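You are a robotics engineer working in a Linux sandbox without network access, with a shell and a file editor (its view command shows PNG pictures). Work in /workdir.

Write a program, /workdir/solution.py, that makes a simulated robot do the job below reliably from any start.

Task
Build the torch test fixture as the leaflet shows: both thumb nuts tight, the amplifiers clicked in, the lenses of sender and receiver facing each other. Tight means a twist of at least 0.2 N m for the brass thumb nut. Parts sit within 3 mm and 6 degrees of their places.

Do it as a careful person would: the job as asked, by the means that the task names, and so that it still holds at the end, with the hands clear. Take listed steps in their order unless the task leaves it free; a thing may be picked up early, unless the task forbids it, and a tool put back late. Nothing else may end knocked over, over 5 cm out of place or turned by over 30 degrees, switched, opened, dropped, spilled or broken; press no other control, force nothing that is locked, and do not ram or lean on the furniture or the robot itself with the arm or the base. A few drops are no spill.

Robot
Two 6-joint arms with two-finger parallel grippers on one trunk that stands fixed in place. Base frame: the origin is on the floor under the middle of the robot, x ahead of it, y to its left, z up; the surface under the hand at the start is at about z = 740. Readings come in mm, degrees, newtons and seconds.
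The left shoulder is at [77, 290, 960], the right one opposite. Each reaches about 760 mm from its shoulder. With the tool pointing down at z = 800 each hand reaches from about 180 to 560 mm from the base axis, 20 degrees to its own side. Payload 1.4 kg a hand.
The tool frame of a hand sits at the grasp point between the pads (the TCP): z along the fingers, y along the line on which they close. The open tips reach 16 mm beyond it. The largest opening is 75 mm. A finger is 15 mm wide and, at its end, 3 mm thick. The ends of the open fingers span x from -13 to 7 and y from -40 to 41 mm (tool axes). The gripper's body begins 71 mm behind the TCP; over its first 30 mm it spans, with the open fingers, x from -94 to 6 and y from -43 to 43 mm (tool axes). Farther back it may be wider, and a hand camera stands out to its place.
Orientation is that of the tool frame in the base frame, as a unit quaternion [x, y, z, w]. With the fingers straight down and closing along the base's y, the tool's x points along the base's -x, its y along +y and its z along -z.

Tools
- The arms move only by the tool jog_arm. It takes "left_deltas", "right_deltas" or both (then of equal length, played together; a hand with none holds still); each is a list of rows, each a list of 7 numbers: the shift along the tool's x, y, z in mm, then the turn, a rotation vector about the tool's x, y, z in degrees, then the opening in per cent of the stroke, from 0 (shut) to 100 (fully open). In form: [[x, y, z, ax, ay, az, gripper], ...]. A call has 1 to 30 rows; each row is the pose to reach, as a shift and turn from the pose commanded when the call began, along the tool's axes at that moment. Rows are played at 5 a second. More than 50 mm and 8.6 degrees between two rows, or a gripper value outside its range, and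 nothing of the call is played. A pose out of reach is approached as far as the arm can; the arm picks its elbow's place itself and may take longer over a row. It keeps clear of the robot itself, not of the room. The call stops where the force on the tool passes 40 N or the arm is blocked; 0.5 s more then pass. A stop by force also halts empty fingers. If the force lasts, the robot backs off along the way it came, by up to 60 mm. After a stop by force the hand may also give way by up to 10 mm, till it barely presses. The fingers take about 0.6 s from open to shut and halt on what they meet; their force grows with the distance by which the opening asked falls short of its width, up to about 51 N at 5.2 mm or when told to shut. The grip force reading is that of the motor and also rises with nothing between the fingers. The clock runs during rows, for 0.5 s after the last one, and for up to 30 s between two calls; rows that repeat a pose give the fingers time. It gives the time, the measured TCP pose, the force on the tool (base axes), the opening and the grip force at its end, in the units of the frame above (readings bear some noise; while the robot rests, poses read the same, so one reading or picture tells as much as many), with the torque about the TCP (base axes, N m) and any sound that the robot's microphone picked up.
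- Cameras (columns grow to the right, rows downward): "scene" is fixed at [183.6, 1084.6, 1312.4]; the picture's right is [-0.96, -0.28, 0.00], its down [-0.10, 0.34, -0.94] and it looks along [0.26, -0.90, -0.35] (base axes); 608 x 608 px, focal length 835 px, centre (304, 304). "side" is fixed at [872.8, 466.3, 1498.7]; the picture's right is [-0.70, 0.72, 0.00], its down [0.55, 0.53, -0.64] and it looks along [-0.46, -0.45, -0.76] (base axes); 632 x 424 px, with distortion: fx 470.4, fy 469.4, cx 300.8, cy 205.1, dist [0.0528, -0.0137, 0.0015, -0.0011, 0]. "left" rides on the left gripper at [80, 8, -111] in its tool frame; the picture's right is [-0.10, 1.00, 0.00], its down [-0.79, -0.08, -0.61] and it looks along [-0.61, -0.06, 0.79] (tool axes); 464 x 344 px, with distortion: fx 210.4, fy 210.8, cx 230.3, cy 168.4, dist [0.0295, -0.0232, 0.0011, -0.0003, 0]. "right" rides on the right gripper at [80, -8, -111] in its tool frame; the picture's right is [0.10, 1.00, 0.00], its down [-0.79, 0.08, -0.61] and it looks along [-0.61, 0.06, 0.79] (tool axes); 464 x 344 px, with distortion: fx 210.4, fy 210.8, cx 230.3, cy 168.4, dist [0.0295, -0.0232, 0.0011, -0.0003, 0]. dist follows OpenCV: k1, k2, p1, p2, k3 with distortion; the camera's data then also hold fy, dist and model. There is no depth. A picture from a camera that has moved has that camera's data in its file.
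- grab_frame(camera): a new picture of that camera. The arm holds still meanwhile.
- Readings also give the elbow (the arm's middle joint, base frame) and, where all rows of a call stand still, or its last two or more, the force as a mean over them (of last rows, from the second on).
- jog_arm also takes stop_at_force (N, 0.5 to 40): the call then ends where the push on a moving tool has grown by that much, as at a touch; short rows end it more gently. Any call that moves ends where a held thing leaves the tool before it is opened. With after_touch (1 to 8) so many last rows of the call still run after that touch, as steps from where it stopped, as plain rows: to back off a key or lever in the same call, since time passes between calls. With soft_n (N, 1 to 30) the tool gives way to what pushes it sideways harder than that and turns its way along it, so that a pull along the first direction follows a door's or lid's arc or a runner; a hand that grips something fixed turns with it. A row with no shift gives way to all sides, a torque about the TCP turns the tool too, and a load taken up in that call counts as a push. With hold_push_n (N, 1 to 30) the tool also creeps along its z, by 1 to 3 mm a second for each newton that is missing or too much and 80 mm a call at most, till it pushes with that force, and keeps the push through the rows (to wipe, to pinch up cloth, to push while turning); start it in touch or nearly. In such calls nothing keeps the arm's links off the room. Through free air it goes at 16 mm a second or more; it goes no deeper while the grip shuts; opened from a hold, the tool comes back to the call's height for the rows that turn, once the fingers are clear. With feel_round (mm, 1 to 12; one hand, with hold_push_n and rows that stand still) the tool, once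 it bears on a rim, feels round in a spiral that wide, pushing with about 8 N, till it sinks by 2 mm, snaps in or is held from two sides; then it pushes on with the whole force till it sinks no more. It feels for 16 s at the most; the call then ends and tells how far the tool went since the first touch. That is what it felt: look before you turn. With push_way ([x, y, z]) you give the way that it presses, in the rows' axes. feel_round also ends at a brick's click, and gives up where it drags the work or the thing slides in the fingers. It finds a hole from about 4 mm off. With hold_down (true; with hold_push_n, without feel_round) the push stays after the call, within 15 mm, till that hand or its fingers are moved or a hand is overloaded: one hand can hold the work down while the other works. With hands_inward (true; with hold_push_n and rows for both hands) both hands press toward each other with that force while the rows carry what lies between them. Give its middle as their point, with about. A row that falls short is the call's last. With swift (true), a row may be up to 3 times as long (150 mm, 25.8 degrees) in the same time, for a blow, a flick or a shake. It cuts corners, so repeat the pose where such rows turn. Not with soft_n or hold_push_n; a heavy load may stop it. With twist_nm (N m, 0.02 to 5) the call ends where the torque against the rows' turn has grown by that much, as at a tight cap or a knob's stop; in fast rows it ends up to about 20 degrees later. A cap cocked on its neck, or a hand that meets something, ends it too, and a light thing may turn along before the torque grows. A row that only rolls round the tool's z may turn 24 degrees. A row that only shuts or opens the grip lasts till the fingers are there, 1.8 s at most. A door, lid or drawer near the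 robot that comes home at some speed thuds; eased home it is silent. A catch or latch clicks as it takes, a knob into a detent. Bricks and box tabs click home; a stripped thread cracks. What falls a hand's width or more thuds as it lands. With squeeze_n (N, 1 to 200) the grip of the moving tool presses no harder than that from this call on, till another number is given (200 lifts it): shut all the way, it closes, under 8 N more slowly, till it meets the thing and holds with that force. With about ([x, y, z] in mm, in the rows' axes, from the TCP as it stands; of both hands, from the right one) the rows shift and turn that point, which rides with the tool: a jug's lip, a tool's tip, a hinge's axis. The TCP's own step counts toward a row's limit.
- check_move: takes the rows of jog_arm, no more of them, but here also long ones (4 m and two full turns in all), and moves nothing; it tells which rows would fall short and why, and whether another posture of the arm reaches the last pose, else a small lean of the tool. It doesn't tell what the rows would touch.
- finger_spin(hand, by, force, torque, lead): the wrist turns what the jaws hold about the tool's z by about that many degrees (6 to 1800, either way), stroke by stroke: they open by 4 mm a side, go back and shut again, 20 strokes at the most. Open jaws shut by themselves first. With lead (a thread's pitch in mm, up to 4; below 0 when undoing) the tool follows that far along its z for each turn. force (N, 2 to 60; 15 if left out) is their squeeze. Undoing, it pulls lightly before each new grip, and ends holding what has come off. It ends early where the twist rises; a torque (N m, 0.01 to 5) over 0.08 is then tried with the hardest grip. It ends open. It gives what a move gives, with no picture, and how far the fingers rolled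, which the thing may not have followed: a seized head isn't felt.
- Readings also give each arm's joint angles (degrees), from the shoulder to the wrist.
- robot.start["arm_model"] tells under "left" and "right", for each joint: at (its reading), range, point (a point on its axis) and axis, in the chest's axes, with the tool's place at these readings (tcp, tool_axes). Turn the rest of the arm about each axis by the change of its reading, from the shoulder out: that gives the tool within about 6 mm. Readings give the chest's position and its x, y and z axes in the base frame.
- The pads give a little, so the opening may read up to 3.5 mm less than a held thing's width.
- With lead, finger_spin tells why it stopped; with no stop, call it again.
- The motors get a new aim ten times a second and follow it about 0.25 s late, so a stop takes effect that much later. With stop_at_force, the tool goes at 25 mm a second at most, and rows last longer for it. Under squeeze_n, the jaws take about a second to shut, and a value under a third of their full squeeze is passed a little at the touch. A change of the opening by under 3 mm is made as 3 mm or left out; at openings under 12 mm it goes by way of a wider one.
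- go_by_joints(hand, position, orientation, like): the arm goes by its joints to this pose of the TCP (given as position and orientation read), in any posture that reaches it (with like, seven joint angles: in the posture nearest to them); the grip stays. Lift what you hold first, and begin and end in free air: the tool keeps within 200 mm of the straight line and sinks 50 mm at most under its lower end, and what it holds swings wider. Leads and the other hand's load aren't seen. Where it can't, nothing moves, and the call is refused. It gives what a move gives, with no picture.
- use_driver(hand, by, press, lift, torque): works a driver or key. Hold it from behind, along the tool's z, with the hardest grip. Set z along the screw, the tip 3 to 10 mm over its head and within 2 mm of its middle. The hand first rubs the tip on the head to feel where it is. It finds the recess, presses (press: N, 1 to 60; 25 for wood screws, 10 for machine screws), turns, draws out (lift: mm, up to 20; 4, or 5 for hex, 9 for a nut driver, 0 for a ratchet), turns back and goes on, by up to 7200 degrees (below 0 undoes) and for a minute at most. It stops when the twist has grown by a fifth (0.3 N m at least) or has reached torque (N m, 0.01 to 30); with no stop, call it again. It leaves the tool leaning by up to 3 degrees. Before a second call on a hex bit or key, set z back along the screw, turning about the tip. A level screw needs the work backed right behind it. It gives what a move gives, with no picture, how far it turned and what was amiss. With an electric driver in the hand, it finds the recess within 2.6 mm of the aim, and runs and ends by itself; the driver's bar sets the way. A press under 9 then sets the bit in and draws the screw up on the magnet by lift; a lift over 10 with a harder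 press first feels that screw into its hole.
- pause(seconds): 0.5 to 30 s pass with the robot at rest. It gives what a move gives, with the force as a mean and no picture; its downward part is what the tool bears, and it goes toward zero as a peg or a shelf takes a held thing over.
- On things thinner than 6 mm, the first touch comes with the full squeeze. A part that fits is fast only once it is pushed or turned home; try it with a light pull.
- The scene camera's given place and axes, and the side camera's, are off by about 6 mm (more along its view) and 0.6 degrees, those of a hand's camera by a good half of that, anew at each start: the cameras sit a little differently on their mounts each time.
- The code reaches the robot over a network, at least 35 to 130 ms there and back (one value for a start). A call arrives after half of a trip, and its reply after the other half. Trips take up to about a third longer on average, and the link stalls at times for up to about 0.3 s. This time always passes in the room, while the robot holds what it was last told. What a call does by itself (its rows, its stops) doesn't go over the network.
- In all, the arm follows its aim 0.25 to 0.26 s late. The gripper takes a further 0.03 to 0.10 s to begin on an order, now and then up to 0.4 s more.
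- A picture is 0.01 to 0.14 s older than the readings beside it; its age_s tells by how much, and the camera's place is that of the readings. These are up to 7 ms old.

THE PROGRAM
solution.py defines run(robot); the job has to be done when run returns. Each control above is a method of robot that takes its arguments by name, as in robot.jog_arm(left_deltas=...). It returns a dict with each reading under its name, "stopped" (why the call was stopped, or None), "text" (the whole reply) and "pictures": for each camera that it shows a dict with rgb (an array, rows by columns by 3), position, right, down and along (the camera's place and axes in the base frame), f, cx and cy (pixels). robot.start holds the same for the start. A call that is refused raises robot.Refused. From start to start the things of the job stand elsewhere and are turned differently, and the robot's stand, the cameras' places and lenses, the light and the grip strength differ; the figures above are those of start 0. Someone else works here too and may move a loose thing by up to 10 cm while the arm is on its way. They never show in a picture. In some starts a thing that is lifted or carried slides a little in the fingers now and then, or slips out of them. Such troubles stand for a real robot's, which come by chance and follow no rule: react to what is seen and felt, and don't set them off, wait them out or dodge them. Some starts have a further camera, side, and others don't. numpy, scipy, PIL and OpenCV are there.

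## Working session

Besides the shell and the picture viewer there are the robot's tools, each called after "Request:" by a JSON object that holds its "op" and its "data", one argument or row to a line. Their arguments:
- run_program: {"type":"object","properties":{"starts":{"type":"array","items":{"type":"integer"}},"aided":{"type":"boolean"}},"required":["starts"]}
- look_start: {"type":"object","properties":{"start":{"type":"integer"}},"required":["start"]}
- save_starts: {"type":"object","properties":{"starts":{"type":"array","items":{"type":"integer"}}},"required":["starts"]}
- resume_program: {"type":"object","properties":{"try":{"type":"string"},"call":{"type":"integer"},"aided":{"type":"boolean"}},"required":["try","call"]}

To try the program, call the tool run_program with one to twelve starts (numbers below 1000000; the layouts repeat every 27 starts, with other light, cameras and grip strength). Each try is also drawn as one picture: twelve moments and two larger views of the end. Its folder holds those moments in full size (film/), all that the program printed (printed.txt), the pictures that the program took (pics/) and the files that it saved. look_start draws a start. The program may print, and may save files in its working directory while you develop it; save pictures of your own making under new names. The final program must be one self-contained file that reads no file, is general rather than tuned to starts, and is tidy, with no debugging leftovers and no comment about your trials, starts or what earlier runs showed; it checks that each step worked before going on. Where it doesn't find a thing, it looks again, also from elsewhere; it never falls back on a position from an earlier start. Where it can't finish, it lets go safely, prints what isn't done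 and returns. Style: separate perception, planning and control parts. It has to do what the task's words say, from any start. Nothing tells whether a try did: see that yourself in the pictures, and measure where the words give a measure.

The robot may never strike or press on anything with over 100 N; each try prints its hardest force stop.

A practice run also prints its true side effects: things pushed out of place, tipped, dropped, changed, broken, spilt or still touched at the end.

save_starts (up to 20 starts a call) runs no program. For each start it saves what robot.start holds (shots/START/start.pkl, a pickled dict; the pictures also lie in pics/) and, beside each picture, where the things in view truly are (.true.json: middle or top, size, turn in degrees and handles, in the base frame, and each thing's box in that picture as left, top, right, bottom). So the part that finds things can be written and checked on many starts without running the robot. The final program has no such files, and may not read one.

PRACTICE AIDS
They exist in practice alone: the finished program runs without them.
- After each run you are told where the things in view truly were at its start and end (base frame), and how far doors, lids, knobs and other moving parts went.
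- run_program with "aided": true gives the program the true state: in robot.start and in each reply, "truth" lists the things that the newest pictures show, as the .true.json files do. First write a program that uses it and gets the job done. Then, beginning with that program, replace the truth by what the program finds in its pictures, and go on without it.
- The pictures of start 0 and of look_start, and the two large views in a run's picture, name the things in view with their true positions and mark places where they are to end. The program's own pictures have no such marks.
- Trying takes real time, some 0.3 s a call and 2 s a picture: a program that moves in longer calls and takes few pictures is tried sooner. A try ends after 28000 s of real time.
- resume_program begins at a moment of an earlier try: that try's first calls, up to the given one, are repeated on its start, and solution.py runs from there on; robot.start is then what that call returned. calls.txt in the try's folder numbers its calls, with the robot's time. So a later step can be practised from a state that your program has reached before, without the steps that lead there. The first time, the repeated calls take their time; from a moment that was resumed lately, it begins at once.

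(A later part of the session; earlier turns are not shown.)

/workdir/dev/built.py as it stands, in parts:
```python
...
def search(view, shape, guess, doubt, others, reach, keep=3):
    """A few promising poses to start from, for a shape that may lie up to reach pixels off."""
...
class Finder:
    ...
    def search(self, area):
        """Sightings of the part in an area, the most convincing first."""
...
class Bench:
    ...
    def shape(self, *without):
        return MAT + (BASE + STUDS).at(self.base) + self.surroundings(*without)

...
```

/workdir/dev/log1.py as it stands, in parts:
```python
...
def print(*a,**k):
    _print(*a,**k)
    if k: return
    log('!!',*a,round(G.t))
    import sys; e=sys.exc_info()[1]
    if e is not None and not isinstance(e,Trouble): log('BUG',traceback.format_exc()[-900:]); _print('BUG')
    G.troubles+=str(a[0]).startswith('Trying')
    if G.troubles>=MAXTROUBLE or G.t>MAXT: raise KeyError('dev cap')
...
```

Request:
{"op": "run_program", "data": {
  "starts": [298,301,302,303,304,307,310,311,313,316,318,322]
}}

```text
start 298: the program ran to its end; ended at 2375 s after 1230 calls; force stops 0; side effects: none; picture: runs/037_start298/film.png
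truly, at the start (base frame, mm): buffer middle [544.0, 213.0, 750.0], turned 93.0 degrees; buffer middle [347.0, 180.0, 750.0], turned 179.0 degrees; buffer middle [593.0, 100.0, 758.0], turned -122.0 degrees; buffer middle [535.0, 123.0, 758.0], turned -2.0 degrees; nest plate middle [410.0, -90.0, 764.0], turned -90.0 degrees; barrel holder middle [601.0, 184.0, 784.0], turned -107.0 degrees; head nest middle [410.0, 53.0, 762.0], turned -90.0 degrees; setting gauge middle [470.0, -361.0, 794.0], turned -13.0 degrees; acrylic post middle [683.0, -294.0, 749.0], turned 87.0 degrees; beam sender middle [355.0, -377.0, 757.0], turned 42.0 degrees; acrylic post middle [689.0, -323.0, 749.0], turned 97.0 degrees; beam receiver middle [345.0, -67.0, 757.0], turned 46.0 degrees; brass thumb nut middle [649.0, 33.0, 750.0], turned 105.0 degrees; brass thumb nut middle [468.0, 159.0, 757.0], turned -164.0 degrees; fibre amplifier middle [554.0, -342.0, 755.0], turned -101.0 degrees; fibre amplifier middle [345.0, -295.0, 752.0], turned 172.0 degrees
truly, at the end (base frame, mm): buffer middle [560.0, -126.0, 772.0], turned 156.0 degrees; buffer middle [559.0, 25.0, 772.0], turned -123.0 degrees; buffer middle [593.0, 25.0, 772.0], turned 22.0 degrees; nest plate middle [576.0, -51.0, 786.0], turned -90.0 degrees; barrel holder middle [576.0, -23.0, 814.0], turned -139.0 degrees; head nest middle [576.0, -79.0, 792.0], turned -113.0 degrees; setting gauge middle [576.0, -23.0, 841.0], turned 30.0 degrees; acrylic post middle [527.0, -190.0, 795.0], turned -90.0 degrees; beam sender middle [531.0, -190.0, 829.0], turned -90.0 degrees; acrylic post middle [593.0, -190.0, 795.0], turned -180.0 degrees; beam receiver middle [590.0, -190.0, 829.0], turned 90.0 degrees; brass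 thumb nut middle [593.0, -125.0, 799.0], turned 31.0 degrees; brass thumb nut middle [560.0, 25.0, 799.0], turned 138.0 degrees; fibre amplifier middle [519.0, -5.0, 776.0], turned 90.0 degrees; fibre amplifier middle [518.0, -75.0, 776.0], turned 90.0 degrees; teal work t-shirt middle [483.0, 407.0, 770.0], its own corners (two of the hem, then the upper outer ends) [[423.0, 406.0, 741.0], [500.0, 469.0, 746.0], [555.0, 505.0, 741.0], [382.0, 445.0, 741.0]], the middle of its top edge [572.0, 503.0, 745.0], 19% lying open
Trying again: the fingers do not get down to the part
The fixture is built.

start 301: the program ran to its end; ended at 1939 s after 992 calls; force stops 0; side effects: none; picture: runs/037_start301/film.png
truly, at the start (base frame, mm): buffer middle [241.0, 82.0, 747.0], turned 86.0 degrees; buffer middle [365.0, 360.0, 758.0], turned -117.0 degrees; buffer middle [562.0, 298.0, 747.0], turned 92.0 degrees; buffer middle [519.0, 422.0, 747.0], turned -18.0 degrees; nest plate middle [310.0, 110.0, 764.0], turned -90.0 degrees; barrel holder middle [458.0, 399.0, 784.0], turned 114.0 degrees; head nest middle [346.0, 260.0, 762.0], turned -76.0 degrees; setting gauge middle [304.0, -171.0, 794.0], turned -77.0 degrees; acrylic post middle [389.0, -161.0, 781.0], turned 11.0 degrees; beam sender middle [451.0, -155.0, 761.0], turned -85.0 degrees; acrylic post middle [289.0, -102.0, 781.0], turned 161.0 degrees; beam receiver middle [559.0, -114.0, 753.0], turned 140.0 degrees; brass thumb nut middle [554.0, 181.0, 749.0], turned -164.0 degrees; brass thumb nut middle [304.0, 327.0, 757.0], turned 122.0 degrees; fibre amplifier middle [247.0, -45.0, 752.0], turned 132.0 degrees; fibre amplifier middle [374.0, 58.0, 755.0], turned 110.0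 degrees
truly, at the end (base frame, mm): buffer middle [493.0, 76.0, 772.0], turned -141.0 degrees; buffer middle [459.0, 76.0, 772.0], turned -138.0 degrees; buffer middle [493.0, 226.0, 772.0], turned -129.0 degrees; buffer middle [459.0, 226.0, 772.0], turned -7.0 degrees; nest plate middle [476.0, 150.0, 786.0], turned -90.0 degrees; barrel holder middle [475.0, 179.0, 814.0], turned 14.0 degrees; head nest middle [476.0, 122.0, 792.0], turned -157.0 degrees; setting gauge middle [475.0, 179.0, 841.0], turned -31.0 degrees; acrylic post middle [427.0, 10.0, 795.0], turned 0.0 degrees; beam sender middle [431.0, 10.0, 829.0], turned -90.0 degrees; acrylic post middle [493.0, 11.0, 795.0], turned -90.0 degrees; beam receiver middle [489.0, 11.0, 829.0], turned 90.0 degrees; brass thumb nut middle [493.0, 76.0, 799.0], turned 140.0 degrees; brass thumb nut middle [459.0, 226.0, 799.0], turned 51.0 degrees; fibre amplifier middle [418.0, 126.0, 776.0], turned -90.0 degrees; fibre amplifier middle [418.0, 196.0, 776.0], turned -90.0 degrees
The fixture is built.

start 302: the program ran to its end; ended at 1899 s after 1012 calls; force stops 0; side effects: none; picture: runs/037_start302/film.png
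truly, at the start (base frame, mm): buffer middle [313.0, 143.0, 758.0], turned -109.0 degrees; buffer middle [214.0, 239.0, 758.0], turned -99.0 degrees; buffer middle [348.0, 222.0, 758.0], turned -124.0 degrees; buffer middle [310.0, 183.0, 758.0], turned -102.0 degrees; nest plate middle [260.0, 10.0, 764.0], turned -90.0 degrees; barrel holder middle [412.0, 246.0, 784.0], turned -69.0 degrees; head nest middle [224.0, 155.0, 762.0], turned 146.0 degrees; setting gauge middle [227.0, -240.0, 794.0], turned -35.0 degrees; acrylic post middle [485.0, -185.0, 781.0], turned 57.0 degrees; beam sender middle [219.0, -119.0, 761.0], turned 110.0 degrees; acrylic post middle [374.0, -189.0, 781.0], turned 66.0 degrees; beam receiver middle [395.0, -274.0, 761.0], turned -10.0 degrees; brass thumb nut middle [499.0, -18.0, 750.0], turned -7.0 degrees; brass thumb nut middle [532.0, 288.0, 749.0], turned -134.0 degrees; fibre amplifier middle [319.0, -115.0, 755.0], turned 124.0 degrees; fibre amplifier middle [322.0, 41.0, 755.0], turned -88.0 degrees
truly, at the end (base frame, mm): buffer middle [409.0, -25.0, 772.0], turned 154.0 degrees; buffer middle [409.0, 126.0, 772.0], turned -57.0 degrees; buffer middle [443.0, 126.0, 772.0], turned -109.0 degrees; nest plate middle [425.0, 51.0, 786.0], turned -90.0 degrees; barrel holder middle [425.0, 79.0, 814.0], turned -130.0 degrees; head nest middle [426.0, 23.0, 792.0], turned 93.0 degrees; setting gauge middle [425.0, 80.0, 841.0], turned 12.0 degrees; acrylic post middle [377.0, -89.0, 795.0], turned 0.0 degrees; beam sender middle [380.0, -89.0, 829.0], turned -90.0 degrees; acrylic post middle [443.0, -89.0, 795.0], turned 90.0 degrees; beam receiver middle [439.0, -89.0, 829.0], turned 90.0 degrees; brass thumb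 nut middle [409.0, 125.0, 799.0], turned -76.0 degrees; brass thumb nut middle [443.0, -25.0, 799.0], turned -154.0 degrees; fibre amplifier middle [368.0, 95.0, 776.0], turned -90.0 degrees; fibre amplifier middle [368.0, 25.0, 776.0], turned 91.0 degrees; teal work t-shirt middle [333.0, 507.0, 770.0], its own corners (two of the hem, then the upper outer ends) [[273.0, 506.0, 741.0], [350.0, 570.0, 746.0], [405.0, 605.0, 741.0], [232.0, 545.0, 741.0]], the middle of its top edge [422.0, 603.0, 745.0], 19% lying open
The fixture is built.

start 303: the program ran to its end; ended at 2597 s after 1352 calls; force stops 0; side effects: none; picture: runs/037_start303/film.png
truly, at the start (base frame, mm): buffer middle [194.0, 351.0, 747.0], turned 90.0 degrees; buffer middle [196.0, 197.0, 750.0], turned -128.0 degrees; buffer middle [411.0, 271.0, 758.0], turned 139.0 degrees; buffer middle [462.0, 394.0, 758.0], turned 115.0 degrees; nest plate middle [260.0, 110.0, 764.0], turned -90.0 degrees; barrel holder middle [285.0, 251.0, 784.0], turned 145.0 degrees; head nest middle [212.0, 272.0, 762.0], turned 109.0 degrees; setting gauge middle [536.0, -6.0, 756.0], turned 90.0 degrees; acrylic post middle [342.0, -64.0, 781.0], turned -143.0 degrees; beam sender middle [189.0, -123.0, 756.0], turned -80.0 degrees; acrylic post middle [547.0, 158.0, 749.0], turned 126.0 degrees; beam receiver middle [323.0, 35.0, 761.0], turned 34.0 degrees; brass thumb nut middle [489.0, 313.0, 757.0], turned 18.0 degrees; brass thumb nut middle [403.0, 416.0, 753.0], turned -4.0 degrees; fibre amplifier middle [421.0, -110.0, 755.0], turned -97.0 degrees; fibre amplifier middle [372.0, -145.0, 755.0], turned -135.0 degrees
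truly, at the end (base frame, mm): buffer middle [409.0, 225.0, 772.0], turned -111.0 degrees; buffer middle [443.0, 225.0, 772.0], turned 53.0 degrees; buffer middle [409.0, 76.0, 772.0], turned 113.0 degrees; nest plate middle [426.0, 150.0, 786.0], turned -90.0 degrees; barrel holder middle [425.0, 177.0, 814.0], turned 104.0 degrees; head nest middle [426.0, 122.0, 792.0], turned 33.0 degrees; setting gauge middle [425.0, 177.0, 841.0], turned -176.0 degrees; acrylic post middle [443.0, 11.0, 795.0], turned -90.0 degrees; beam sender middle [381.0, 11.0, 829.0], turned -90.0 degrees; acrylic post middle [377.0, 11.0, 795.0], turned -90.0 degrees; beam receiver middle [439.0, 11.0, 829.0], turned 90.0 degrees; brass thumb nut middle [409.0, 225.0, 799.0], turned -54.0 degrees; brass thumb nut middle [443.0, 75.0, 799.0], turned -49.0 degrees; fibre amplifier middle [368.0, 125.0, 776.0], turned 90.0 degrees; fibre amplifier middle [368.0, 195.0, 776.0], turned 90.0 degrees; red work t-shirt middle [380.0, -388.0, 764.0], its own corners (two of the hem, then the upper outer ends) [[578.0, -380.0, 742.0], [455.0, -353.0, 742.0], [439.0, -292.0, 756.0], [570.0, -482.0, 741.0]], the middle of its top edge [386.0, -354.0, 741.0], 20% lying open
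Trying again: the buffer is not where it was
Trying again: the buffer is not where it was
The fixture is built.

start 304: the program ran to its end; ended at 2114 s after 1155 calls; force stops 0; side effects: none; picture: runs/037_start304/film.png
truly, at the start (base frame, mm): buffer middle [416.0, -138.0, 758.0], turned 132.0 degrees; buffer middle [314.0, 172.0, 758.0], turned -63.0 degrees; buffer middle [439.0, 112.0, 758.0], turned -55.0 degrees; buffer middle [604.0, 189.0, 750.0], turned 124.0 degrees; nest plate middle [360.0, -90.0, 764.0], turned -90.0 degrees; barrel holder middle [498.0, 121.0, 784.0], turned 29.0 degrees; head nest middle [321.0, 58.0, 762.0], turned 44.0 degrees; setting gauge middle [652.0, -148.0, 777.0], turned -115.0 degrees; acrylic post middle [339.0, -356.0, 781.0], turned -74.0 degrees; beam sender middle [509.0, -290.0, 761.0], turned 28.0 degrees; acrylic post middle [310.0, -394.0, 773.0], turned -106.0 degrees; beam receiver middle [619.0, -308.0, 752.0], turned 8.0 degrees; brass thumb nut middle [301.0, -46.0, 750.0], turned -168.0 degrees; brass thumb nut middle [415.0, 199.0, 757.0], turned -17.0 degrees; fibre amplifier middle [392.0, -392.0, 752.0], turned 157.0 degrees; fibre amplifier middle [301.0, -301.0, 753.0], turned 64.0 degrees
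truly, at the end (base frame, mm): buffer middle [509.0, -125.0, 772.0], turned -128.0 degrees; buffer middle [543.0, 25.0, 772.0], turned -41.0 degrees; buffer middle [509.0, 25.0, 772.0], turned 111.0 degrees; nest plate middle [526.0, -50.0, 786.0], turned -90.0 degrees; barrel holder middle [526.0, -22.0, 814.0], turned 7.0 degrees; head nest middle [526.0, -78.0, 792.0], turned 57.0 degrees; setting gauge middle [525.0, -22.0, 841.0], turned -173.0 degrees; acrylic post middle [543.0, -190.0, 795.0], turned -90.0 degrees; beam sender middle [481.0, -190.0, 829.0], turned -90.0 degrees; acrylic post middle [477.0, -190.0, 795.0], turned -90.0 degrees; beam receiver middle [540.0, -190.0, 829.0], turned 90.0 degrees; brass thumb nut middle [543.0, -125.0, 799.0], turned -79.0 degrees; brass thumb nut middle [509.0, 25.0, 799.0], turned -58.0 degrees; fibre amplifier middle [468.0, -75.0, 776.0], turned 90.0 degrees; fibre amplifier middle [468.0, -5.0, 776.0], turned 90.0 degrees; teal work t-shirt middle [433.0, 407.0, 770.0], its own corners (two of the hem, then the upper outer ends) [[373.0, 406.0, 741.0], [450.0, 470.0, 746.0], [505.0, 505.0, 741.0], [332.0, 445.0, 741.0]], the middle of its top edge [522.0, 503.0, 745.0], 19% lying open
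The fixture is built.

start 307: the program ran to its end; ended at 2211 s after 1184 calls; force stops 0; side effects: none; picture: runs/037_start307/film.png
truly, at the start (base frame, mm): buffer middle [499.0, 245.0, 758.0], turned -125.0 degrees; buffer middle [342.0, 80.0, 747.0], turned -99.0 degrees; buffer middle [610.0, 128.0, 758.0], turned 11.0 degrees; buffer middle [390.0, 176.0, 758.0], turned 57.0 degrees; nest plate middle [410.0, -40.0, 764.0], turned -90.0 degrees; barrel holder middle [443.0, 234.0, 784.0], turned -115.0 degrees; head nest middle [431.0, 111.0, 762.0], turned 154.0 degrees; setting gauge middle [547.0, -325.0, 794.0], turned -10.0 degrees; acrylic post middle [428.0, -317.0, 781.0], turned 81.0 degrees; beam sender middle [568.0, -217.0, 761.0], turned 17.0 degrees; acrylic post middle [365.0, -283.0, 781.0], turned 117.0 degrees; beam receiver middle [384.0, -234.0, 761.0], turned -167.0 degrees; brass thumb nut middle [653.0, 246.0, 749.0], turned 111.0 degrees; brass thumb nut middle [552.0, 130.0, 757.0], turned 53.0 degrees; fibre amplifier middle [375.0, -343.0, 752.0], turned -144.0 degrees; fibre amplifier middle [464.0, -222.0, 755.0], turned 65.0 degrees
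truly, at the end (base frame, mm): buffer middle [559.0, 75.0, 772.0], turned -170.0 degrees; buffer middle [593.0, 75.0, 772.0], turned 15.0 degrees; buffer middle [558.0, -75.0, 772.0], turned 35.0 degrees; nest plate middle [576.0, -1.0, 786.0], turned -90.0 degrees; barrel holder middle [575.0, 27.0, 814.0], turned -127.0 degrees; head nest middle [575.0, -29.0, 792.0], turned 135.0 degrees; setting gauge middle [575.0, 27.0, 841.0], turned 20.0 degrees; acrylic post middle [593.0, -140.0, 795.0], turned 91.0 degrees; beam sender middle [530.0, -140.0, 829.0], turned -90.0 degrees; acrylic post middle [527.0, -140.0, 795.0], turned 90.0 degrees; beam receiver middle [589.0, -140.0, 829.0], turned 91.0 degrees; brass thumb nut middle [593.0, -75.0, 799.0], turned 59.0 degrees; brass thumb nut middle [559.0, 75.0, 799.0], turned 8.0 degrees; fibre amplifier middle [518.0, 45.0, 776.0], turned 91.0 degrees; fibre amplifier middle [518.0, -25.0, 776.0], turned 91.0 degrees
Trying again: the fibre amplifier is not where it was
The fixture is built.

start 310: the program ran to its end; ended at 2302 s after 1229 calls; force stops 0; side effects: none; picture: runs/037_start310/film.png
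truly, at the start (base frame, mm): buffer middle [426.0, 261.0, 750.0], turned 93.0 degrees; buffer middle [648.0, 47.0, 750.0], turned 152.0 degrees; buffer middle [440.0, 143.0, 758.0], turned -130.0 degrees; buffer middle [392.0, 262.0, 747.0], turned -5.0 degrees; nest plate middle [410.0, -40.0, 764.0], turned -90.0 degrees; barrel holder middle [639.0, 240.0, 784.0], turned 31.0 degrees; head nest middle [402.0, 90.0, 762.0], turned 100.0 degrees; setting gauge middle [405.0, -243.0, 794.0], turned -169.0 degrees; acrylic post middle [612.0, -368.0, 749.0], turned 88.0 degrees; beam sender middle [590.0, -208.0, 761.0], turned -89.0 degrees; acrylic post middle [463.0, -208.0, 781.0], turned -44.0 degrees; beam receiver middle [369.0, -170.0, 761.0], turned 35.0 degrees; brass thumb nut middle [476.0, 223.0, 757.0], turned 18.0 degrees; brass thumb nut middle [470.0, 34.0, 757.0], turned -114.0 degrees; fibre amplifier middle [453.0, -327.0, 755.0], turned 38.0 degrees; fibre amplifier middle [344.0, -273.0, 752.0], turned -45.0 degrees
truly, at the end (base frame, mm): buffer middle [593.0, 75.0, 772.0], turned -3.0 degrees; buffer middle [559.0, 75.0, 772.0], turned 129.0 degrees; buffer middle [559.0, -75.0, 772.0], turned -144.0 degrees; buffer middle [594.0, -76.0, 772.0], turned -38.0 degrees; nest plate middle [576.0, 0.0, 786.0], turned -90.0 degrees; barrel holder middle [577.0, 28.0, 814.0], turned 10.0 degrees; head nest middle [576.0, -27.0, 792.0], turned 65.0 degrees; setting gauge middle [577.0, 28.0, 841.0], turned -147.0 degrees; acrylic post middle [527.0, -140.0, 795.0], turned -90.0 degrees; beam sender middle [530.0, -140.0, 829.0], turned -89.0 degrees; acrylic post middle [593.0, -140.0, 795.0], turned -90.0 degrees; beam receiver middle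 [590.0, -140.0, 829.0], turned 90.0 degrees; brass thumb nut middle [559.0, 75.0, 799.0], turned -33.0 degrees; brass thumb nut middle [593.0, -75.0, 799.0], turned -155.0 degrees; fibre amplifier middle [518.0, -25.0, 776.0], turned 90.0 degrees; fibre amplifier middle [518.0, 45.0, 776.0], turned 91.0 degrees
Trying again: the fingers do not get down to the part
The fixture is built.

start 311: the program ran to its end; ended at 2060 s after 1080 calls; force stops 0; side effects: none; picture: runs/037_start311/film.png
truly, at the start (base frame, mm): buffer middle [302.0, 270.0, 750.0], turned 5.0 degrees; buffer middle [394.0, 373.0, 758.0], turned -67.0 degrees; buffer middle [374.0, 243.0, 758.0], turned -141.0 degrees; buffer middle [430.0, 291.0, 758.0], turned 96.0 degrees; nest plate middle [360.0, 110.0, 764.0], turned -90.0 degrees; barrel holder middle [656.0, 327.0, 761.0], turned -84.0 degrees; head nest middle [522.0, 330.0, 762.0], turned -53.0 degrees; setting gauge middle [376.0, -152.0, 794.0], turned 77.0 degrees; acrylic post middle [400.0, -222.0, 749.0], turned 64.0 degrees; beam sender middle [419.0, 19.0, 761.0], turned 167.0 degrees; acrylic post middle [517.0, -113.0, 781.0], turned -118.0 degrees; beam receiver middle [294.0, 101.0, 757.0], turned -137.0 degrees; brass thumb nut middle [453.0, 345.0, 757.0], turned 56.0 degrees; brass thumb nut middle [296.0, 360.0, 749.0], turned -19.0 degrees; fibre amplifier middle [444.0, -68.0, 755.0], turned -38.0 degrees; fibre amplifier middle [322.0, -35.0, 755.0], turned 78.0 degrees
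truly, at the end (base frame, mm): buffer middle [509.0, 75.0, 772.0], turned -73.0 degrees; buffer middle [543.0, 225.0, 772.0], turned -140.0 degrees; buffer middle [509.0, 225.0, 772.0], turned 110.0 degrees; nest plate middle [526.0, 150.0, 786.0], turned -90.0 degrees; barrel holder middle [525.0, 179.0, 814.0], turned -91.0 degrees; head nest middle [525.0, 122.0, 792.0], turned -50.0 degrees; setting gauge middle [525.0, 179.0, 841.0], turned 112.0 degrees; acrylic post middle [477.0, 10.0, 795.0], turned 0.0 degrees; beam sender middle [480.0, 10.0, 829.0], turned -90.0 degrees; acrylic post middle [543.0, 10.0, 795.0], turned -180.0 degrees; beam receiver middle [539.0, 10.0, 829.0], turned 89.0 degrees; brass thumb nut middle [509.0, 225.0, 799.0], turned 19.0 degrees; brass thumb nut middle [543.0, 75.0, 799.0], turned -50.0 degrees; fibre amplifier middle [468.0, 195.0, 776.0], turned 90.0 degrees; fibre amplifier middle [468.0, 125.0, 776.0], turned 90.0 degrees; red work t-shirt middle [480.0, -388.0, 764.0], its own corners (two of the hem, then the upper outer ends) [[678.0, -380.0, 742.0], [555.0, -353.0, 742.0], [539.0, -292.0, 756.0], [670.0, -482.0, 741.0]], the middle of its top edge [486.0, -354.0, 741.0], 20% lying open
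Trying again: the buffer is not where it was
Trying again: the fingers do not get down to the part
The fixture is built.

start 313: the program ran to its end; ended at 2082 s after 1113 calls; force stops 0; side effects: none; picture: runs/037_start313/film.png
truly, at the start (base frame, mm): buffer middle [472.0, 124.0, 758.0], turned 149.0 degrees; buffer middle [472.0, 2.0, 758.0], turned 9.0 degrees; buffer middle [350.0, 44.0, 750.0], turned -80.0 degrees; buffer middle [518.0, 276.0, 750.0], turned 115.0 degrees; nest plate middle [410.0, -40.0, 764.0], turned -90.0 degrees; barrel holder middle [632.0, 147.0, 784.0], turned 11.0 degrees; head nest middle [410.0, 103.0, 762.0], turned -90.0 degrees; setting gauge middle [521.0, -318.0, 794.0], turned 19.0 degrees; acrylic post middle [415.0, -215.0, 781.0], turned 58.0 degrees; beam sender middle [465.0, -315.0, 761.0], turned 164.0 degrees; acrylic post middle [435.0, -169.0, 781.0], turned 57.0 degrees; beam receiver middle [473.0, -142.0, 761.0], turned -178.0 degrees; brass thumb nut middle [543.0, 175.0, 757.0], turned 20.0 degrees; brass thumb nut middle [471.0, 62.0, 757.0], turned -71.0 degrees; fibre amplifier middle [351.0, -91.0, 752.0], turned -102.0 degrees; fibre amplifier middle [396.0, -266.0, 755.0], turned -4.0 degrees
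truly, at the end (base frame, mm): buffer middle [594.0, 75.0, 772.0], turned 155.0 degrees; buffer middle [559.0, -75.0, 772.0], turned 21.0 degrees; buffer middle [560.0, 75.0, 772.0], turned -99.0 degrees; nest plate middle [576.0, 0.0, 786.0], turned -90.0 degrees; barrel holder middle [576.0, 28.0, 814.0], turned 1.0 degrees; head nest middle [575.0, -28.0, 792.0], turned -129.0 degrees; setting gauge middle [575.0, 28.0, 841.0], turned 46.0 degrees; acrylic post middle [528.0, -140.0, 795.0], turned 0.0 degrees; beam sender middle [531.0, -140.0, 829.0], turned -90.0 degrees; acrylic post middle [593.0, -140.0, 795.0], turned 0.0 degrees; beam receiver middle [590.0, -140.0, 829.0], turned 90.0 degrees; brass thumb nut middle [560.0, 75.0, 799.0], turned -66.0 degrees; brass thumb nut middle [593.0, -75.0, 799.0], turned -126.0 degrees; fibre amplifier middle [519.0, 45.0, 776.0], turned 90.0 degrees; fibre amplifier middle [519.0, -25.0, 776.0], turned 90.0 degrees; teal work t-shirt middle [483.0, 457.0, 770.0], its own corners (two of the hem, then the upper outer ends) [[423.0, 456.0, 741.0], [500.0, 520.0, 746.0], [555.0, 555.0, 741.0], [382.0, 495.0, 741.0]], the middle of its top edge [572.0, 553.0, 745.0], 19% lying open
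Trying again: the brass thumb nut is not where it was
The fixture is built.

start 316: the program ran to its end; ended at 2309 s after 1229 calls; force stops 1, the hardest at 40 N; side effects: none; picture: runs/037_start316/film.png
truly, at the start (base frame, mm): buffer middle [474.0, 211.0, 750.0], turned -172.0 degrees; buffer middle [433.0, 73.0, 758.0], turned -175.0 degrees; buffer middle [415.0, 118.0, 758.0], turned 0.0 degrees; buffer middle [492.0, 67.0, 758.0], turned -84.0 degrees; nest plate middle [410.0, -90.0, 764.0], turned -90.0 degrees; barrel holder middle [629.0, 187.0, 784.0], turned -21.0 degrees; head nest middle [347.0, 103.0, 758.0], turned 117.0 degrees; setting gauge middle [375.0, -211.0, 794.0], turned 103.0 degrees; acrylic post middle [653.0, -289.0, 773.0], turned -17.0 degrees; beam sender middle [481.0, -301.0, 761.0], turned 129.0 degrees; acrylic post middle [498.0, -435.0, 752.0], turned 9.0 degrees; beam receiver middle [578.0, -253.0, 761.0], turned 100.0 degrees; brass thumb nut middle [600.0, 82.0, 757.0], turned -1.0 degrees; brass thumb nut middle [434.0, 171.0, 757.0], turned -65.0 degrees; fibre amplifier middle [374.0, -280.0, 755.0], turned 5.0 degrees; fibre amplifier middle [657.0, -200.0, 751.0], turned 73.0 degrees
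truly, at the end (base frame, mm): buffer middle [559.0, -125.0, 772.0], turned 156.0 degrees; buffer middle [594.0, 24.0, 772.0], turned 6.0 degrees; buffer middle [560.0, 25.0, 772.0], turned -71.0 degrees; nest plate middle [577.0, -50.0, 786.0], turned -90.0 degrees; barrel holder middle [577.0, -22.0, 814.0], turned -42.0 degrees; head nest middle [577.0, -78.0, 792.0], turned -25.0 degrees; setting gauge middle [576.0, -22.0, 841.0], turned 124.0 degrees; acrylic post middle [594.0, -190.0, 795.0], turned 0.0 degrees; beam sender middle [531.0, -190.0, 829.0], turned -90.0 degrees; acrylic post middle [527.0, -190.0, 795.0], turned 0.0 degrees; beam receiver middle [590.0, -190.0, 829.0], turned 90.0 degrees; brass thumb nut middle [594.0, -125.0, 799.0], turned -53.0 degrees; brass thumb nut middle [560.0, 25.0, 799.0], turned -117.0 degrees; fibre amplifier middle [519.0, -75.0, 776.0], turned 89.0 degrees; fibre amplifier middle [519.0, -5.0, 776.0], turned 91.0 degrees; teal work t-shirt middle [483.0, 407.0, 770.0], its own corners (two of the hem, then the upper outer ends) [[423.0, 406.0, 741.0], [500.0, 469.0, 746.0], [555.0, 505.0, 741.0], [382.0, 445.0, 741.0]], the middle of its top edge [572.0, 503.0, 745.0], 19% lying open
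Trying again: stopped in row 3 (right hand): the force on the tool passed its limit at 40 N (the readings are from after the stop); the commanded pose is now the measured one
The fixture is built.

start 318: the program ran to its end; ended at 1971 s after 1054 calls; force stops 0; side effects: none; picture: runs/037_start318/film.png
truly, at the start (base frame, mm): buffer middle [320.0, 412.0, 750.0], turned -71.0 degrees; buffer middle [416.0, 339.0, 758.0], turned -166.0 degrees; buffer middle [417.0, 151.0, 758.0], turned 163.0 degrees; buffer middle [286.0, 232.0, 747.0], turned 82.0 degrees; nest plate middle [360.0, 110.0, 764.0], turned -90.0 degrees; barrel holder middle [566.0, 343.0, 784.0], turned 58.0 degrees; head nest middle [351.0, 289.0, 762.0], turned 73.0 degrees; setting gauge middle [358.0, -105.0, 794.0], turned -87.0 degrees; acrylic post middle [419.0, 27.0, 781.0], turned 28.0 degrees; beam sender middle [312.0, -206.0, 752.0], turned -102.0 degrees; acrylic post middle [466.0, -84.0, 781.0], turned -88.0 degrees; beam receiver middle [479.0, -189.0, 759.0], turned 44.0 degrees; brass thumb nut middle [316.0, 358.0, 757.0], turned -125.0 degrees; brass thumb nut middle [484.0, 414.0, 749.0], turned 9.0 degrees; fibre amplifier middle [346.0, -7.0, 755.0], turned 24.0 degrees; fibre amplifier middle [421.0, -61.0, 755.0], turned -125.0 degrees
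truly, at the end (base frame, mm): buffer middle [509.0, 225.0, 772.0], turned -155.0 degrees; buffer middle [508.0, 75.0, 772.0], turned -172.0 degrees; buffer middle [543.0, 225.0, 772.0], turned 115.0 degrees; nest plate middle [526.0, 150.0, 786.0], turned -90.0 degrees; barrel holder middle [525.0, 178.0, 814.0], turned -4.0 degrees; head nest middle [525.0, 121.0, 792.0], turned 166.0 degrees; setting gauge middle [525.0, 179.0, 841.0], turned -49.0 degrees; acrylic post middle [543.0, 10.0, 795.0], turned 90.0 degrees; beam sender middle [480.0, 10.0, 829.0], turned -89.0 degrees; acrylic post middle [477.0, 10.0, 795.0], turned -89.0 degrees; beam receiver middle [539.0, 11.0, 829.0], turned 91.0 degrees; brass thumb nut middle [509.0, 225.0, 799.0], turned -179.0 degrees; brass thumb nut middle [543.0, 75.0, 799.0], turned -126.0 degrees; fibre amplifier middle [468.0, 195.0, 776.0], turned 90.0 degrees; fibre amplifier middle [468.0, 125.0, 776.0], turned -90.0 degrees; red work t-shirt middle [480.0, -388.0, 764.0], its own corners (two of the hem, then the upper outer ends) [[678.0, -380.0, 742.0], [555.0, -353.0, 742.0], [539.0, -292.0, 756.0], [670.0, -482.0, 741.0]], the middle of its top edge [486.0, -354.0, 741.0], 20% lying open
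Trying again: the buffer is not where it was
The fixture is built.

start 322: the program ran to its end; ended at 1867 s after 1012 calls; force stops 0; side effects: none; picture: runs/037_start322/film.png
truly, at the start (base frame, mm): buffer middle [250.0, 188.0, 750.0], turned 174.0 degrees; buffer middle [370.0, 34.0, 758.0], turned 64.0 degrees; buffer middle [243.0, 131.0, 747.0], turned 95.0 degrees; buffer middle [349.0, 180.0, 758.0], turned -91.0 degrees; nest plate middle [310.0, -40.0, 764.0], turned -90.0 degrees; barrel holder middle [479.0, 133.0, 784.0], turned 174.0 degrees; head nest middle [310.0, 103.0, 762.0], turned -90.0 degrees; setting gauge middle [421.0, -255.0, 794.0], turned -26.0 degrees; acrylic post middle [533.0, -291.0, 781.0], turned 28.0 degrees; beam sender middle [269.0, -307.0, 761.0], turned 31.0 degrees; acrylic post middle [480.0, -199.0, 781.0], turned 6.0 degrees; beam receiver middle [275.0, -180.0, 761.0], turned -4.0 degrees; brass thumb nut middle [300.0, 163.0, 757.0], turned 178.0 degrees; brass thumb nut middle [471.0, 238.0, 757.0], turned -12.0 degrees; fibre amplifier middle [248.0, 12.0, 752.0], turned 50.0 degrees; fibre amplifier middle [372.0, 114.0, 755.0], turned -57.0 degrees
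truly, at the end (base frame, mm): buffer middle [459.0, 75.0, 772.0], turned 98.0 degrees; buffer middle [458.0, -75.0, 772.0], turned 51.0 degrees; buffer middle [493.0, -75.0, 772.0], turned -9.0 degrees; buffer middle [493.0, 75.0, 772.0], turned -98.0 degrees; nest plate middle [476.0, 0.0, 786.0], turned -90.0 degrees; barrel holder middle [475.0, 28.0, 814.0], turned 108.0 degrees; head nest middle [475.0, -28.0, 792.0], turned -71.0 degrees; setting gauge middle [475.0, 28.0, 841.0], turned 3.0 degrees; acrylic post middle [427.0, -140.0, 795.0], turned 0.0 degrees; beam sender middle [430.0, -140.0, 829.0], turned -89.0 degrees; acrylic post middle [493.0, -140.0, 795.0], turned 0.0 degrees; beam receiver middle [490.0, -139.0, 829.0], turned 90.0 degrees; brass thumb nut middle [493.0, -75.0, 799.0], turned 102.0 degrees; brass thumb nut middle [459.0, 75.0, 799.0], turned -76.0 degrees; fibre amplifier middle [418.0, -25.0, 776.0], turned 90.0 degrees; fibre amplifier middle [418.0, 45.0, 776.0], turned -90.0 degrees
Trying again: the buffer is not where it was
The fixture is built.
```

View /workdir/runs/037_start318/film.png

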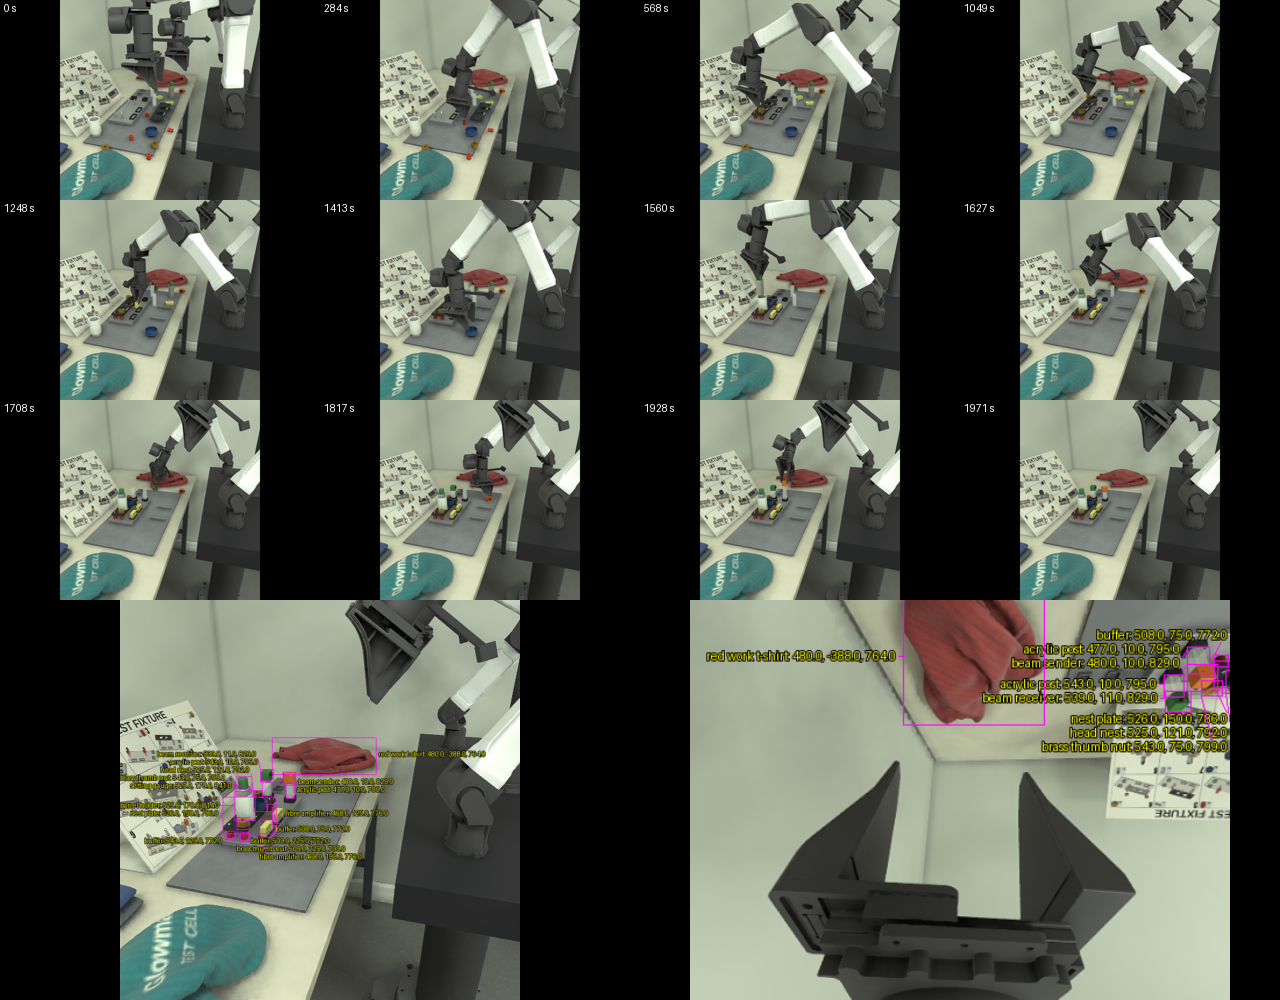

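```bash
cd /workdir && ls runs/037_start318 runs/037_start318/film && grep -n "AMPLIFIER = " -B3 -A14 solution.py && grep -n "def leaflet_steps" -A40 solution.py
```

```text
runs/037_start318:
calls.txt
film
film.png
pics
printed.txt
solution.py

runs/037_start318/film:
00_0s.png
01_284s.png
02_568s.png
03_1049s.png
04_1248s.png
05_1413s.png
06_1560s.png
07_1627s.png
08_1708s.png
09_1817s.png
10_1928s.png
11_1971s.png
388-NUT = Kind("brass thumb nut", "brass", 0.55, cylinder(0, 0, 26, -3, 9, "brass") + cylinder(0, 0, 16, -9, -3, "brass")
389-           + cylinder(0, 0, 6, -9.02, 9.02, "hole"), turns(24), flips(3), (-EZ, EZ, EX),
390-           pinches([EY], 26, heights(3.5, 0.5)) + end_to_end(18))
391:AMPLIFIER = Kind("fibre amplifier", "yellow", 0.2, box(0, 0, 14, 40, -13.5, 13.5, "yellow"), turns(2), turns(1, True),
392-                 (-EZ, EZ, EX), pinches([EY], 40, heights(4, 0)) + pinches([EX], 14, heights(5), 0.1)
393-                 + pinches((EZ, -EZ), 27, heights(0), LAST_RESORT))
394-NEST = Kind("head nest", "blue", 0.3, cylinder(0, 0, 50, -3, 14, "blue") + cylinder(0, 0, 27.5, -14, -3, "blue"),
395-            turns(24), flips(5.5), (-EZ, EZ, EX), pinches([EY], 50, heights(6)))
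396-HOLDER = Kind("barrel holder", "white", 0.5, cylinder(0, 0, 42, -24, 36, "white")
397-              + cylinder(0, 0, 33.4, -36, -24, "white") + cylinder(0, 0, 34, -19, 36.02, "bore"),
398-              turns(24), flips(6), (-EZ, EZ, EX), pinches([EY], 42, heights(8, 22, -6))
399-              + pinches([EY], 42, heights(-16, 30), LAST_RESORT) + pinches([EY], 33.4, heights(-32), LAST_RESORT))
400-GAUGE = Kind("setting gauge", "green", 1.8, cylinder(0, 0, 32.8, -46, 24, "steel")
401-             + cylinder(0, 0, 22.4, 24, 46, "green"), turns(24), turns(1), (-EZ, EX),
402-             pinches([EY], 22.4, heights(38.5), 0.1, range(-65, 66, 5), {7.0: 0, 10.0: 0.1})
403-             + pinches([EY], 32.8, heights(-5, 12)))
404-POST = Kind("acrylic post", "glass", 0.25, box(0, 0, 17.8, 17.8, -33, 33, "glass"), turns(4, True), turns(1), (-EZ, EX),
405-            pinches([EY], 17.8, heights(10, 22, 0)) + end_to_end(66))
428:def leaflet_steps():
429-    buffers = [Seat(BUFFER, (x, y, 772), top - BASE_TOP) for top, studs in
430-               ((SHORT_STUD_TOP, SHORT_STUDS), (LONG_STUD_TOP, LONG_STUDS)) for x, y in studs]
431-    plate = Seat(PLATE, (16, 40, 786), 23)
432-    holder = Seat(HOLDER, (16, 68, 814), 12, plate)
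433-    posts = [Seat(POST, (x, y, 795), 14) for x, y in SOCKETS]
434-    return (buffers + [plate] + [Seat(NUT, (x, y, 799), 15) for x, y in LONG_STUDS]
435-            + [Seat(AMPLIFIER, (x, y, 775.5), 6, steepest=38) for x, y in SLOTS]
436-            + [Seat(NEST, (16, 12, 792.5), 11.5, plate), holder, Seat(GAUGE, (16, 68, 841), 55, holder, stray=16)]
437-            + posts[::-1]
438-            + [Seat(RECEIVER, (*SOCKETS[1], 828), 13, posts[1], 180), Seat(SENDER, (*SOCKETS[0], 828), 13, posts[0])])
439-
440-
441-# ----------------------------------------------------------------------------
442-# The arm: six joints (yaw, shoulder, elbow, pitch, sway, roll), the same way round for both hands
443-# ----------------------------------------------------------------------------
444-HANDS = {"left": 1, "right": -1}
445-UPPER_ARM, FOREARM, ELBOW_BEND, WRIST_LINK = 264.0, 252.24, 13.76, 74.0
446-WRIST_TO_TCP = np.array([44.0, 0.0, 166.3])
447-JOINT_LOW = np.array([-100.0, -60, 24, -84, -84, -114])
448-JOINT_HIGH = np.array([100.0, 112, 168, 85, 84, 114])
449-STIFFNESS = np.radians([80.0, 80, 80, 10, 10, 10])
450-ALL_JOINTS, LIGHT_JOINTS = np.ones(6, bool), np.arange(6) != 2
451-SHOULDER, WRIST_JOINTS = np.arange(6) == 1, np.arange(6) > 2
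452-DOWN = np.diag([-1.0, 1, -1])
453-
454-
455-def foot(hand):
456-    return np.array([60.0, 300.0 * HANDS[hand], 960.0])
457-
458-
459-def chain(q):
460-    """A point on each joint's axis, the axes, and the tool's pose, seen from the arm's foot."""
461-    q = np.asarray(q, float)
462-    yaw = about(2, q[..., 0])
463-    shoulder = yaw[..., 0] * 20
464-    elbow = shoulder + (yaw @ about(1, q[..., 1]))[..., 2] * UPPER_ARM
465-    pitch_point = elbow + (yaw @ about(1, q[..., 1] + q[..., 2] - ELBOW_BEND))[..., 2] * FOREARM
466-    pitched = yaw @ about(1, q[..., 1] + q[..., 2] + q[..., 3])
467-    wrist = pitch_point + pitched[..., 2] * WRIST_LINK
468-    tool = pitched @ about(0, q[..., 4]) @ about(2, q[..., 5])
```

```bash
cd /workdir && ls runs/037_start318/pics | grep png | tail -14; for d in runs/037*; do echo -n "$d snaps/clicks: "; grep -a -c -i "snap\|click" $d/calls.txt; done; tail -5 runs/037_start318/calls.txt | cut -c1-250; grep -n -a -i "force\|stopped" runs/037_start316/calls.txt | head -5 | cut -c1-250; ls v | head -80
```

```text
952_scene.png
953_side.png
955_right.png
972_scene.png
973_side.png
975_right.png
979_right.png
983_right.png
985_scene.png
986_side.png
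988_right.png
995_right.png
997_scene.png
998_side.png
runs/037_start298 snaps/clicks: 0
runs/037_start301 snaps/clicks: 0
runs/037_start302 snaps/clicks: 0
runs/037_start303 snaps/clicks: 0
runs/037_start304 snaps/clicks: 0
runs/037_start307 snaps/clicks: 0
runs/037_start310 snaps/clicks: 0
runs/037_start311 snaps/clicks: 0
runs/037_start313 snaps/clicks: 0
runs/037_start316 snaps/clicks: 0
runs/037_start318 snaps/clicks: 0
runs/037_start322 snaps/clicks: 0
1050 1958.9 s grab_frame
1051 1959.1 s grab_frame
1052 1959.2 s grab_frame
1053 1966.8 s jog_arm
1054 1971.4 s jog_arm
0.png
1.png
a.png
amp.png
b.png
held.png
hull.png
lab.png
seat.png
stands.png
t1.png
t2.png
t7.png
t8.png
t9.png
```

```bash
cd /workdir && cat > dev/endsheet.py <<'E'
import glob,sys,json,numpy as np,cv2
run=sys.argv[1]
tiles=[]
for d in sorted(glob.glob(f'runs/{run}_start*')):
    f=sorted(glob.glob(d+'/film/*.png'))[-1]
    im=cv2.imread(f)
    h,w=im.shape[:2]
    t=cv2.resize(im[int(h*.33):int(h*.85),int(w*.12):int(w*.78)],(500,394),interpolation=cv2.INTER_CUBIC)
    cv2.putText(t,d[-3:],(5,25),0,0.8,(0,0,255),2); tiles.append(t)
while len(tiles)%4: tiles.append(tiles[0]*0)
cv2.imwrite('v/ends.png',np.vstack([np.hstack(tiles[i:i+4]) for i in range(0,len(tiles),4)]))
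E
python3 dev/endsheet.py 037
```

```text
(no output)
```

View /workdir/v/ends.png

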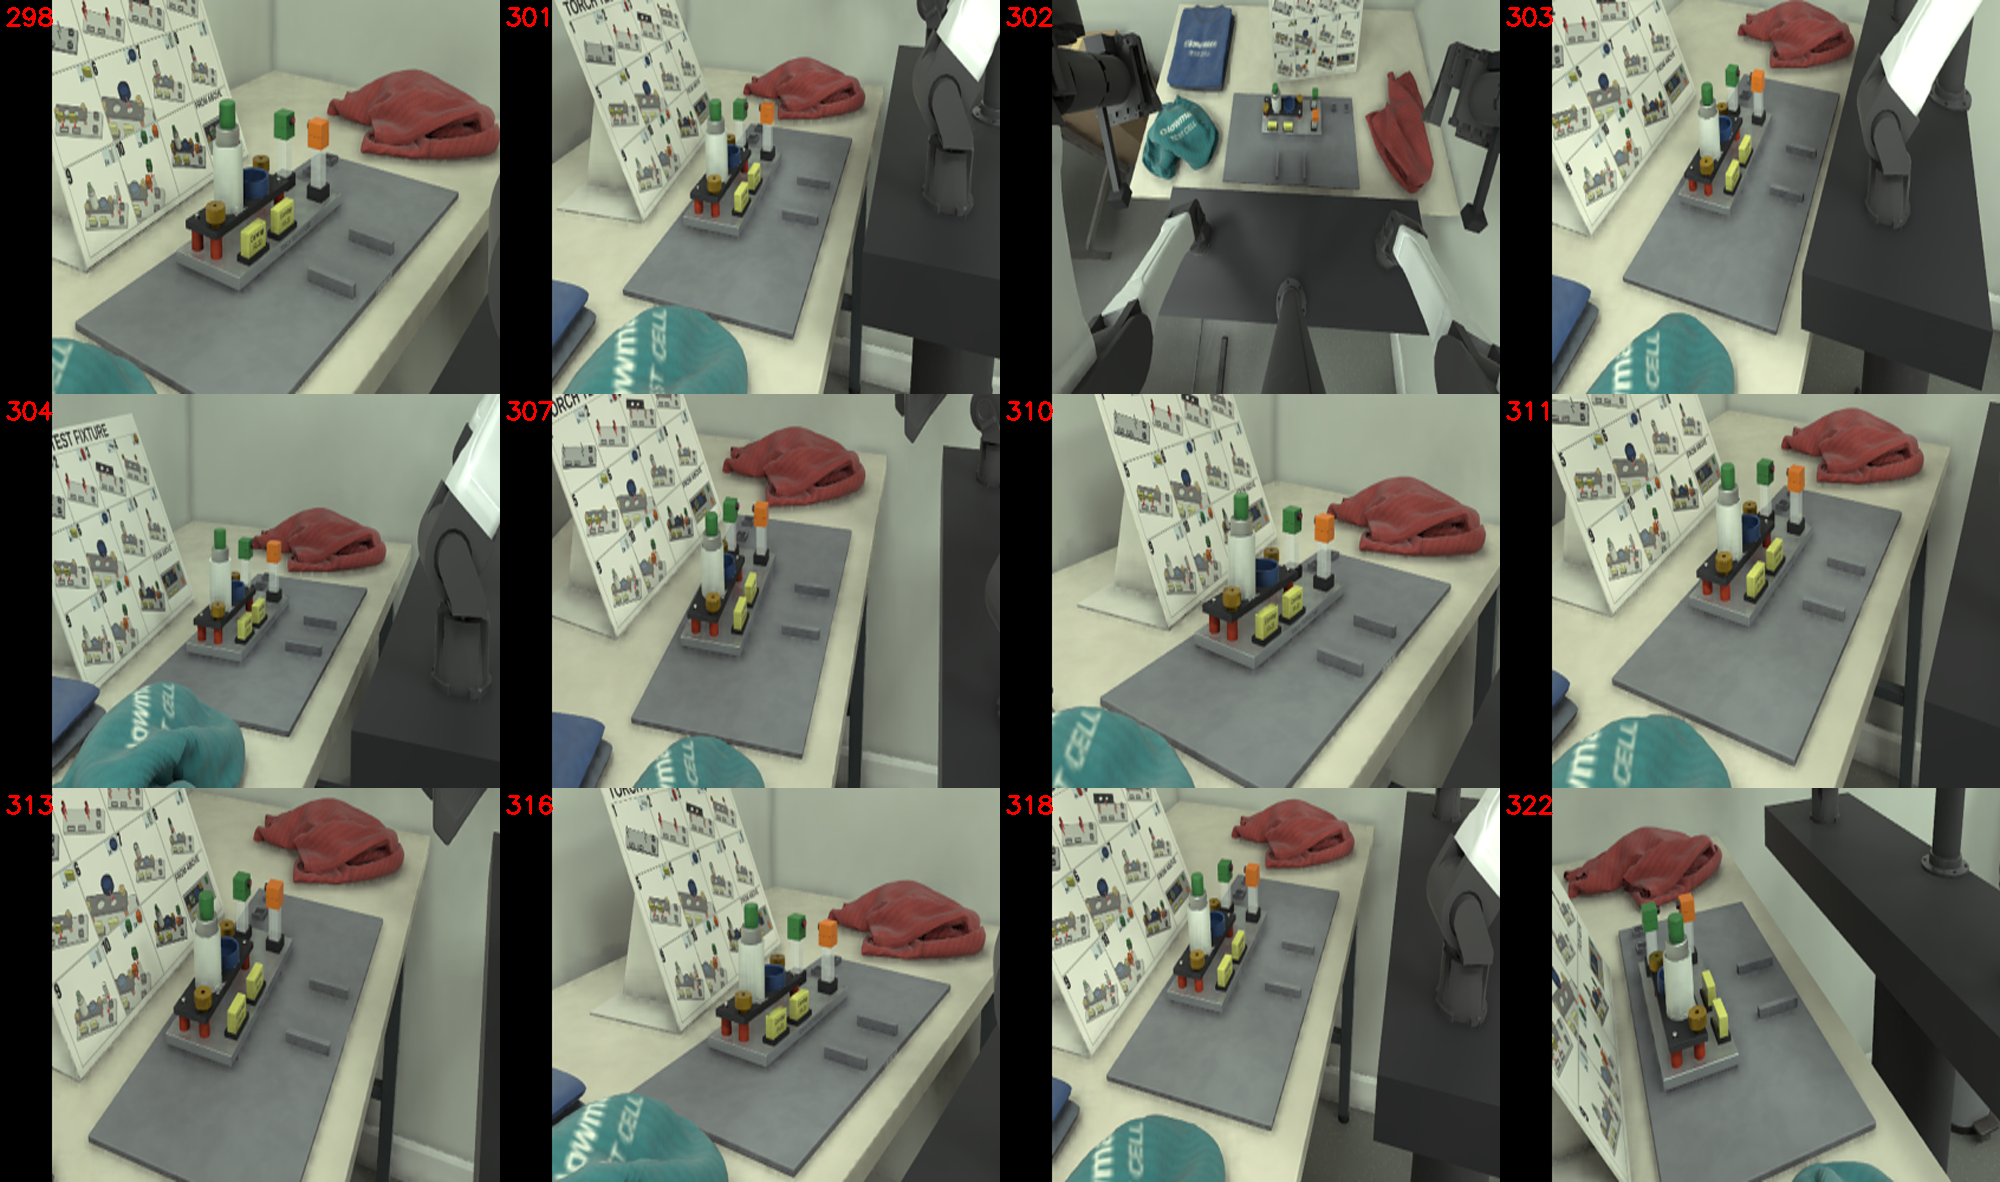

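```bash
cd /workdir && python3 - <<'E'
import glob,re,cv2,numpy as np
tiles=[]
for d in sorted(glob.glob('runs/037_start*')):
    fs=[f for f in glob.glob(d+'/pics/*.png') if re.search('left|right',f)]
    fs.sort(key=lambda f:int(f.split('/')[-1].split('_')[0]))
    print(d,[f.split('/')[-1] for f in fs[-3:]])
    im=cv2.imread(fs[-2]); cv2.putText(im,d[-3:],(5,25),0,0.8,(0,0,255),2); tiles.append(im)
cv2.imwrite('v/ends2.png',np.vstack([np.hstack(tiles[i:i+4]) for i in range(0,12,4)]))
E
```

```text
runs/037_start298 ['1262_right.png', '1266_right.png', '1271_right.png']
runs/037_start301 ['1016_right.png', '1020_right.png', '1025_right.png']
runs/037_start302 ['1040_right.png', '1043_right.png', '1049_right.png']
runs/037_start303 ['1378_left.png', '1382_left.png', '1389_left.png']
runs/037_start304 ['1178_right.png', '1183_right.png', '1189_right.png']
runs/037_start307 ['1214_right.png', '1217_right.png', '1222_right.png']
runs/037_start310 ['1261_right.png', '1264_right.png', '1269_right.png']
runs/037_start311 ['1106_left.png', '1110_left.png', '1116_left.png']
runs/037_start313 ['1148_right.png', '1151_right.png', '1156_right.png']
runs/037_start316 ['1258_right.png', '1261_right.png', '1266_right.png']
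runs/037_start318 ['1083_right.png', '1086_right.png', '1091_right.png']
runs/037_start322 ['1038_right.png', '1041_right.png', '1047_right.png']
```

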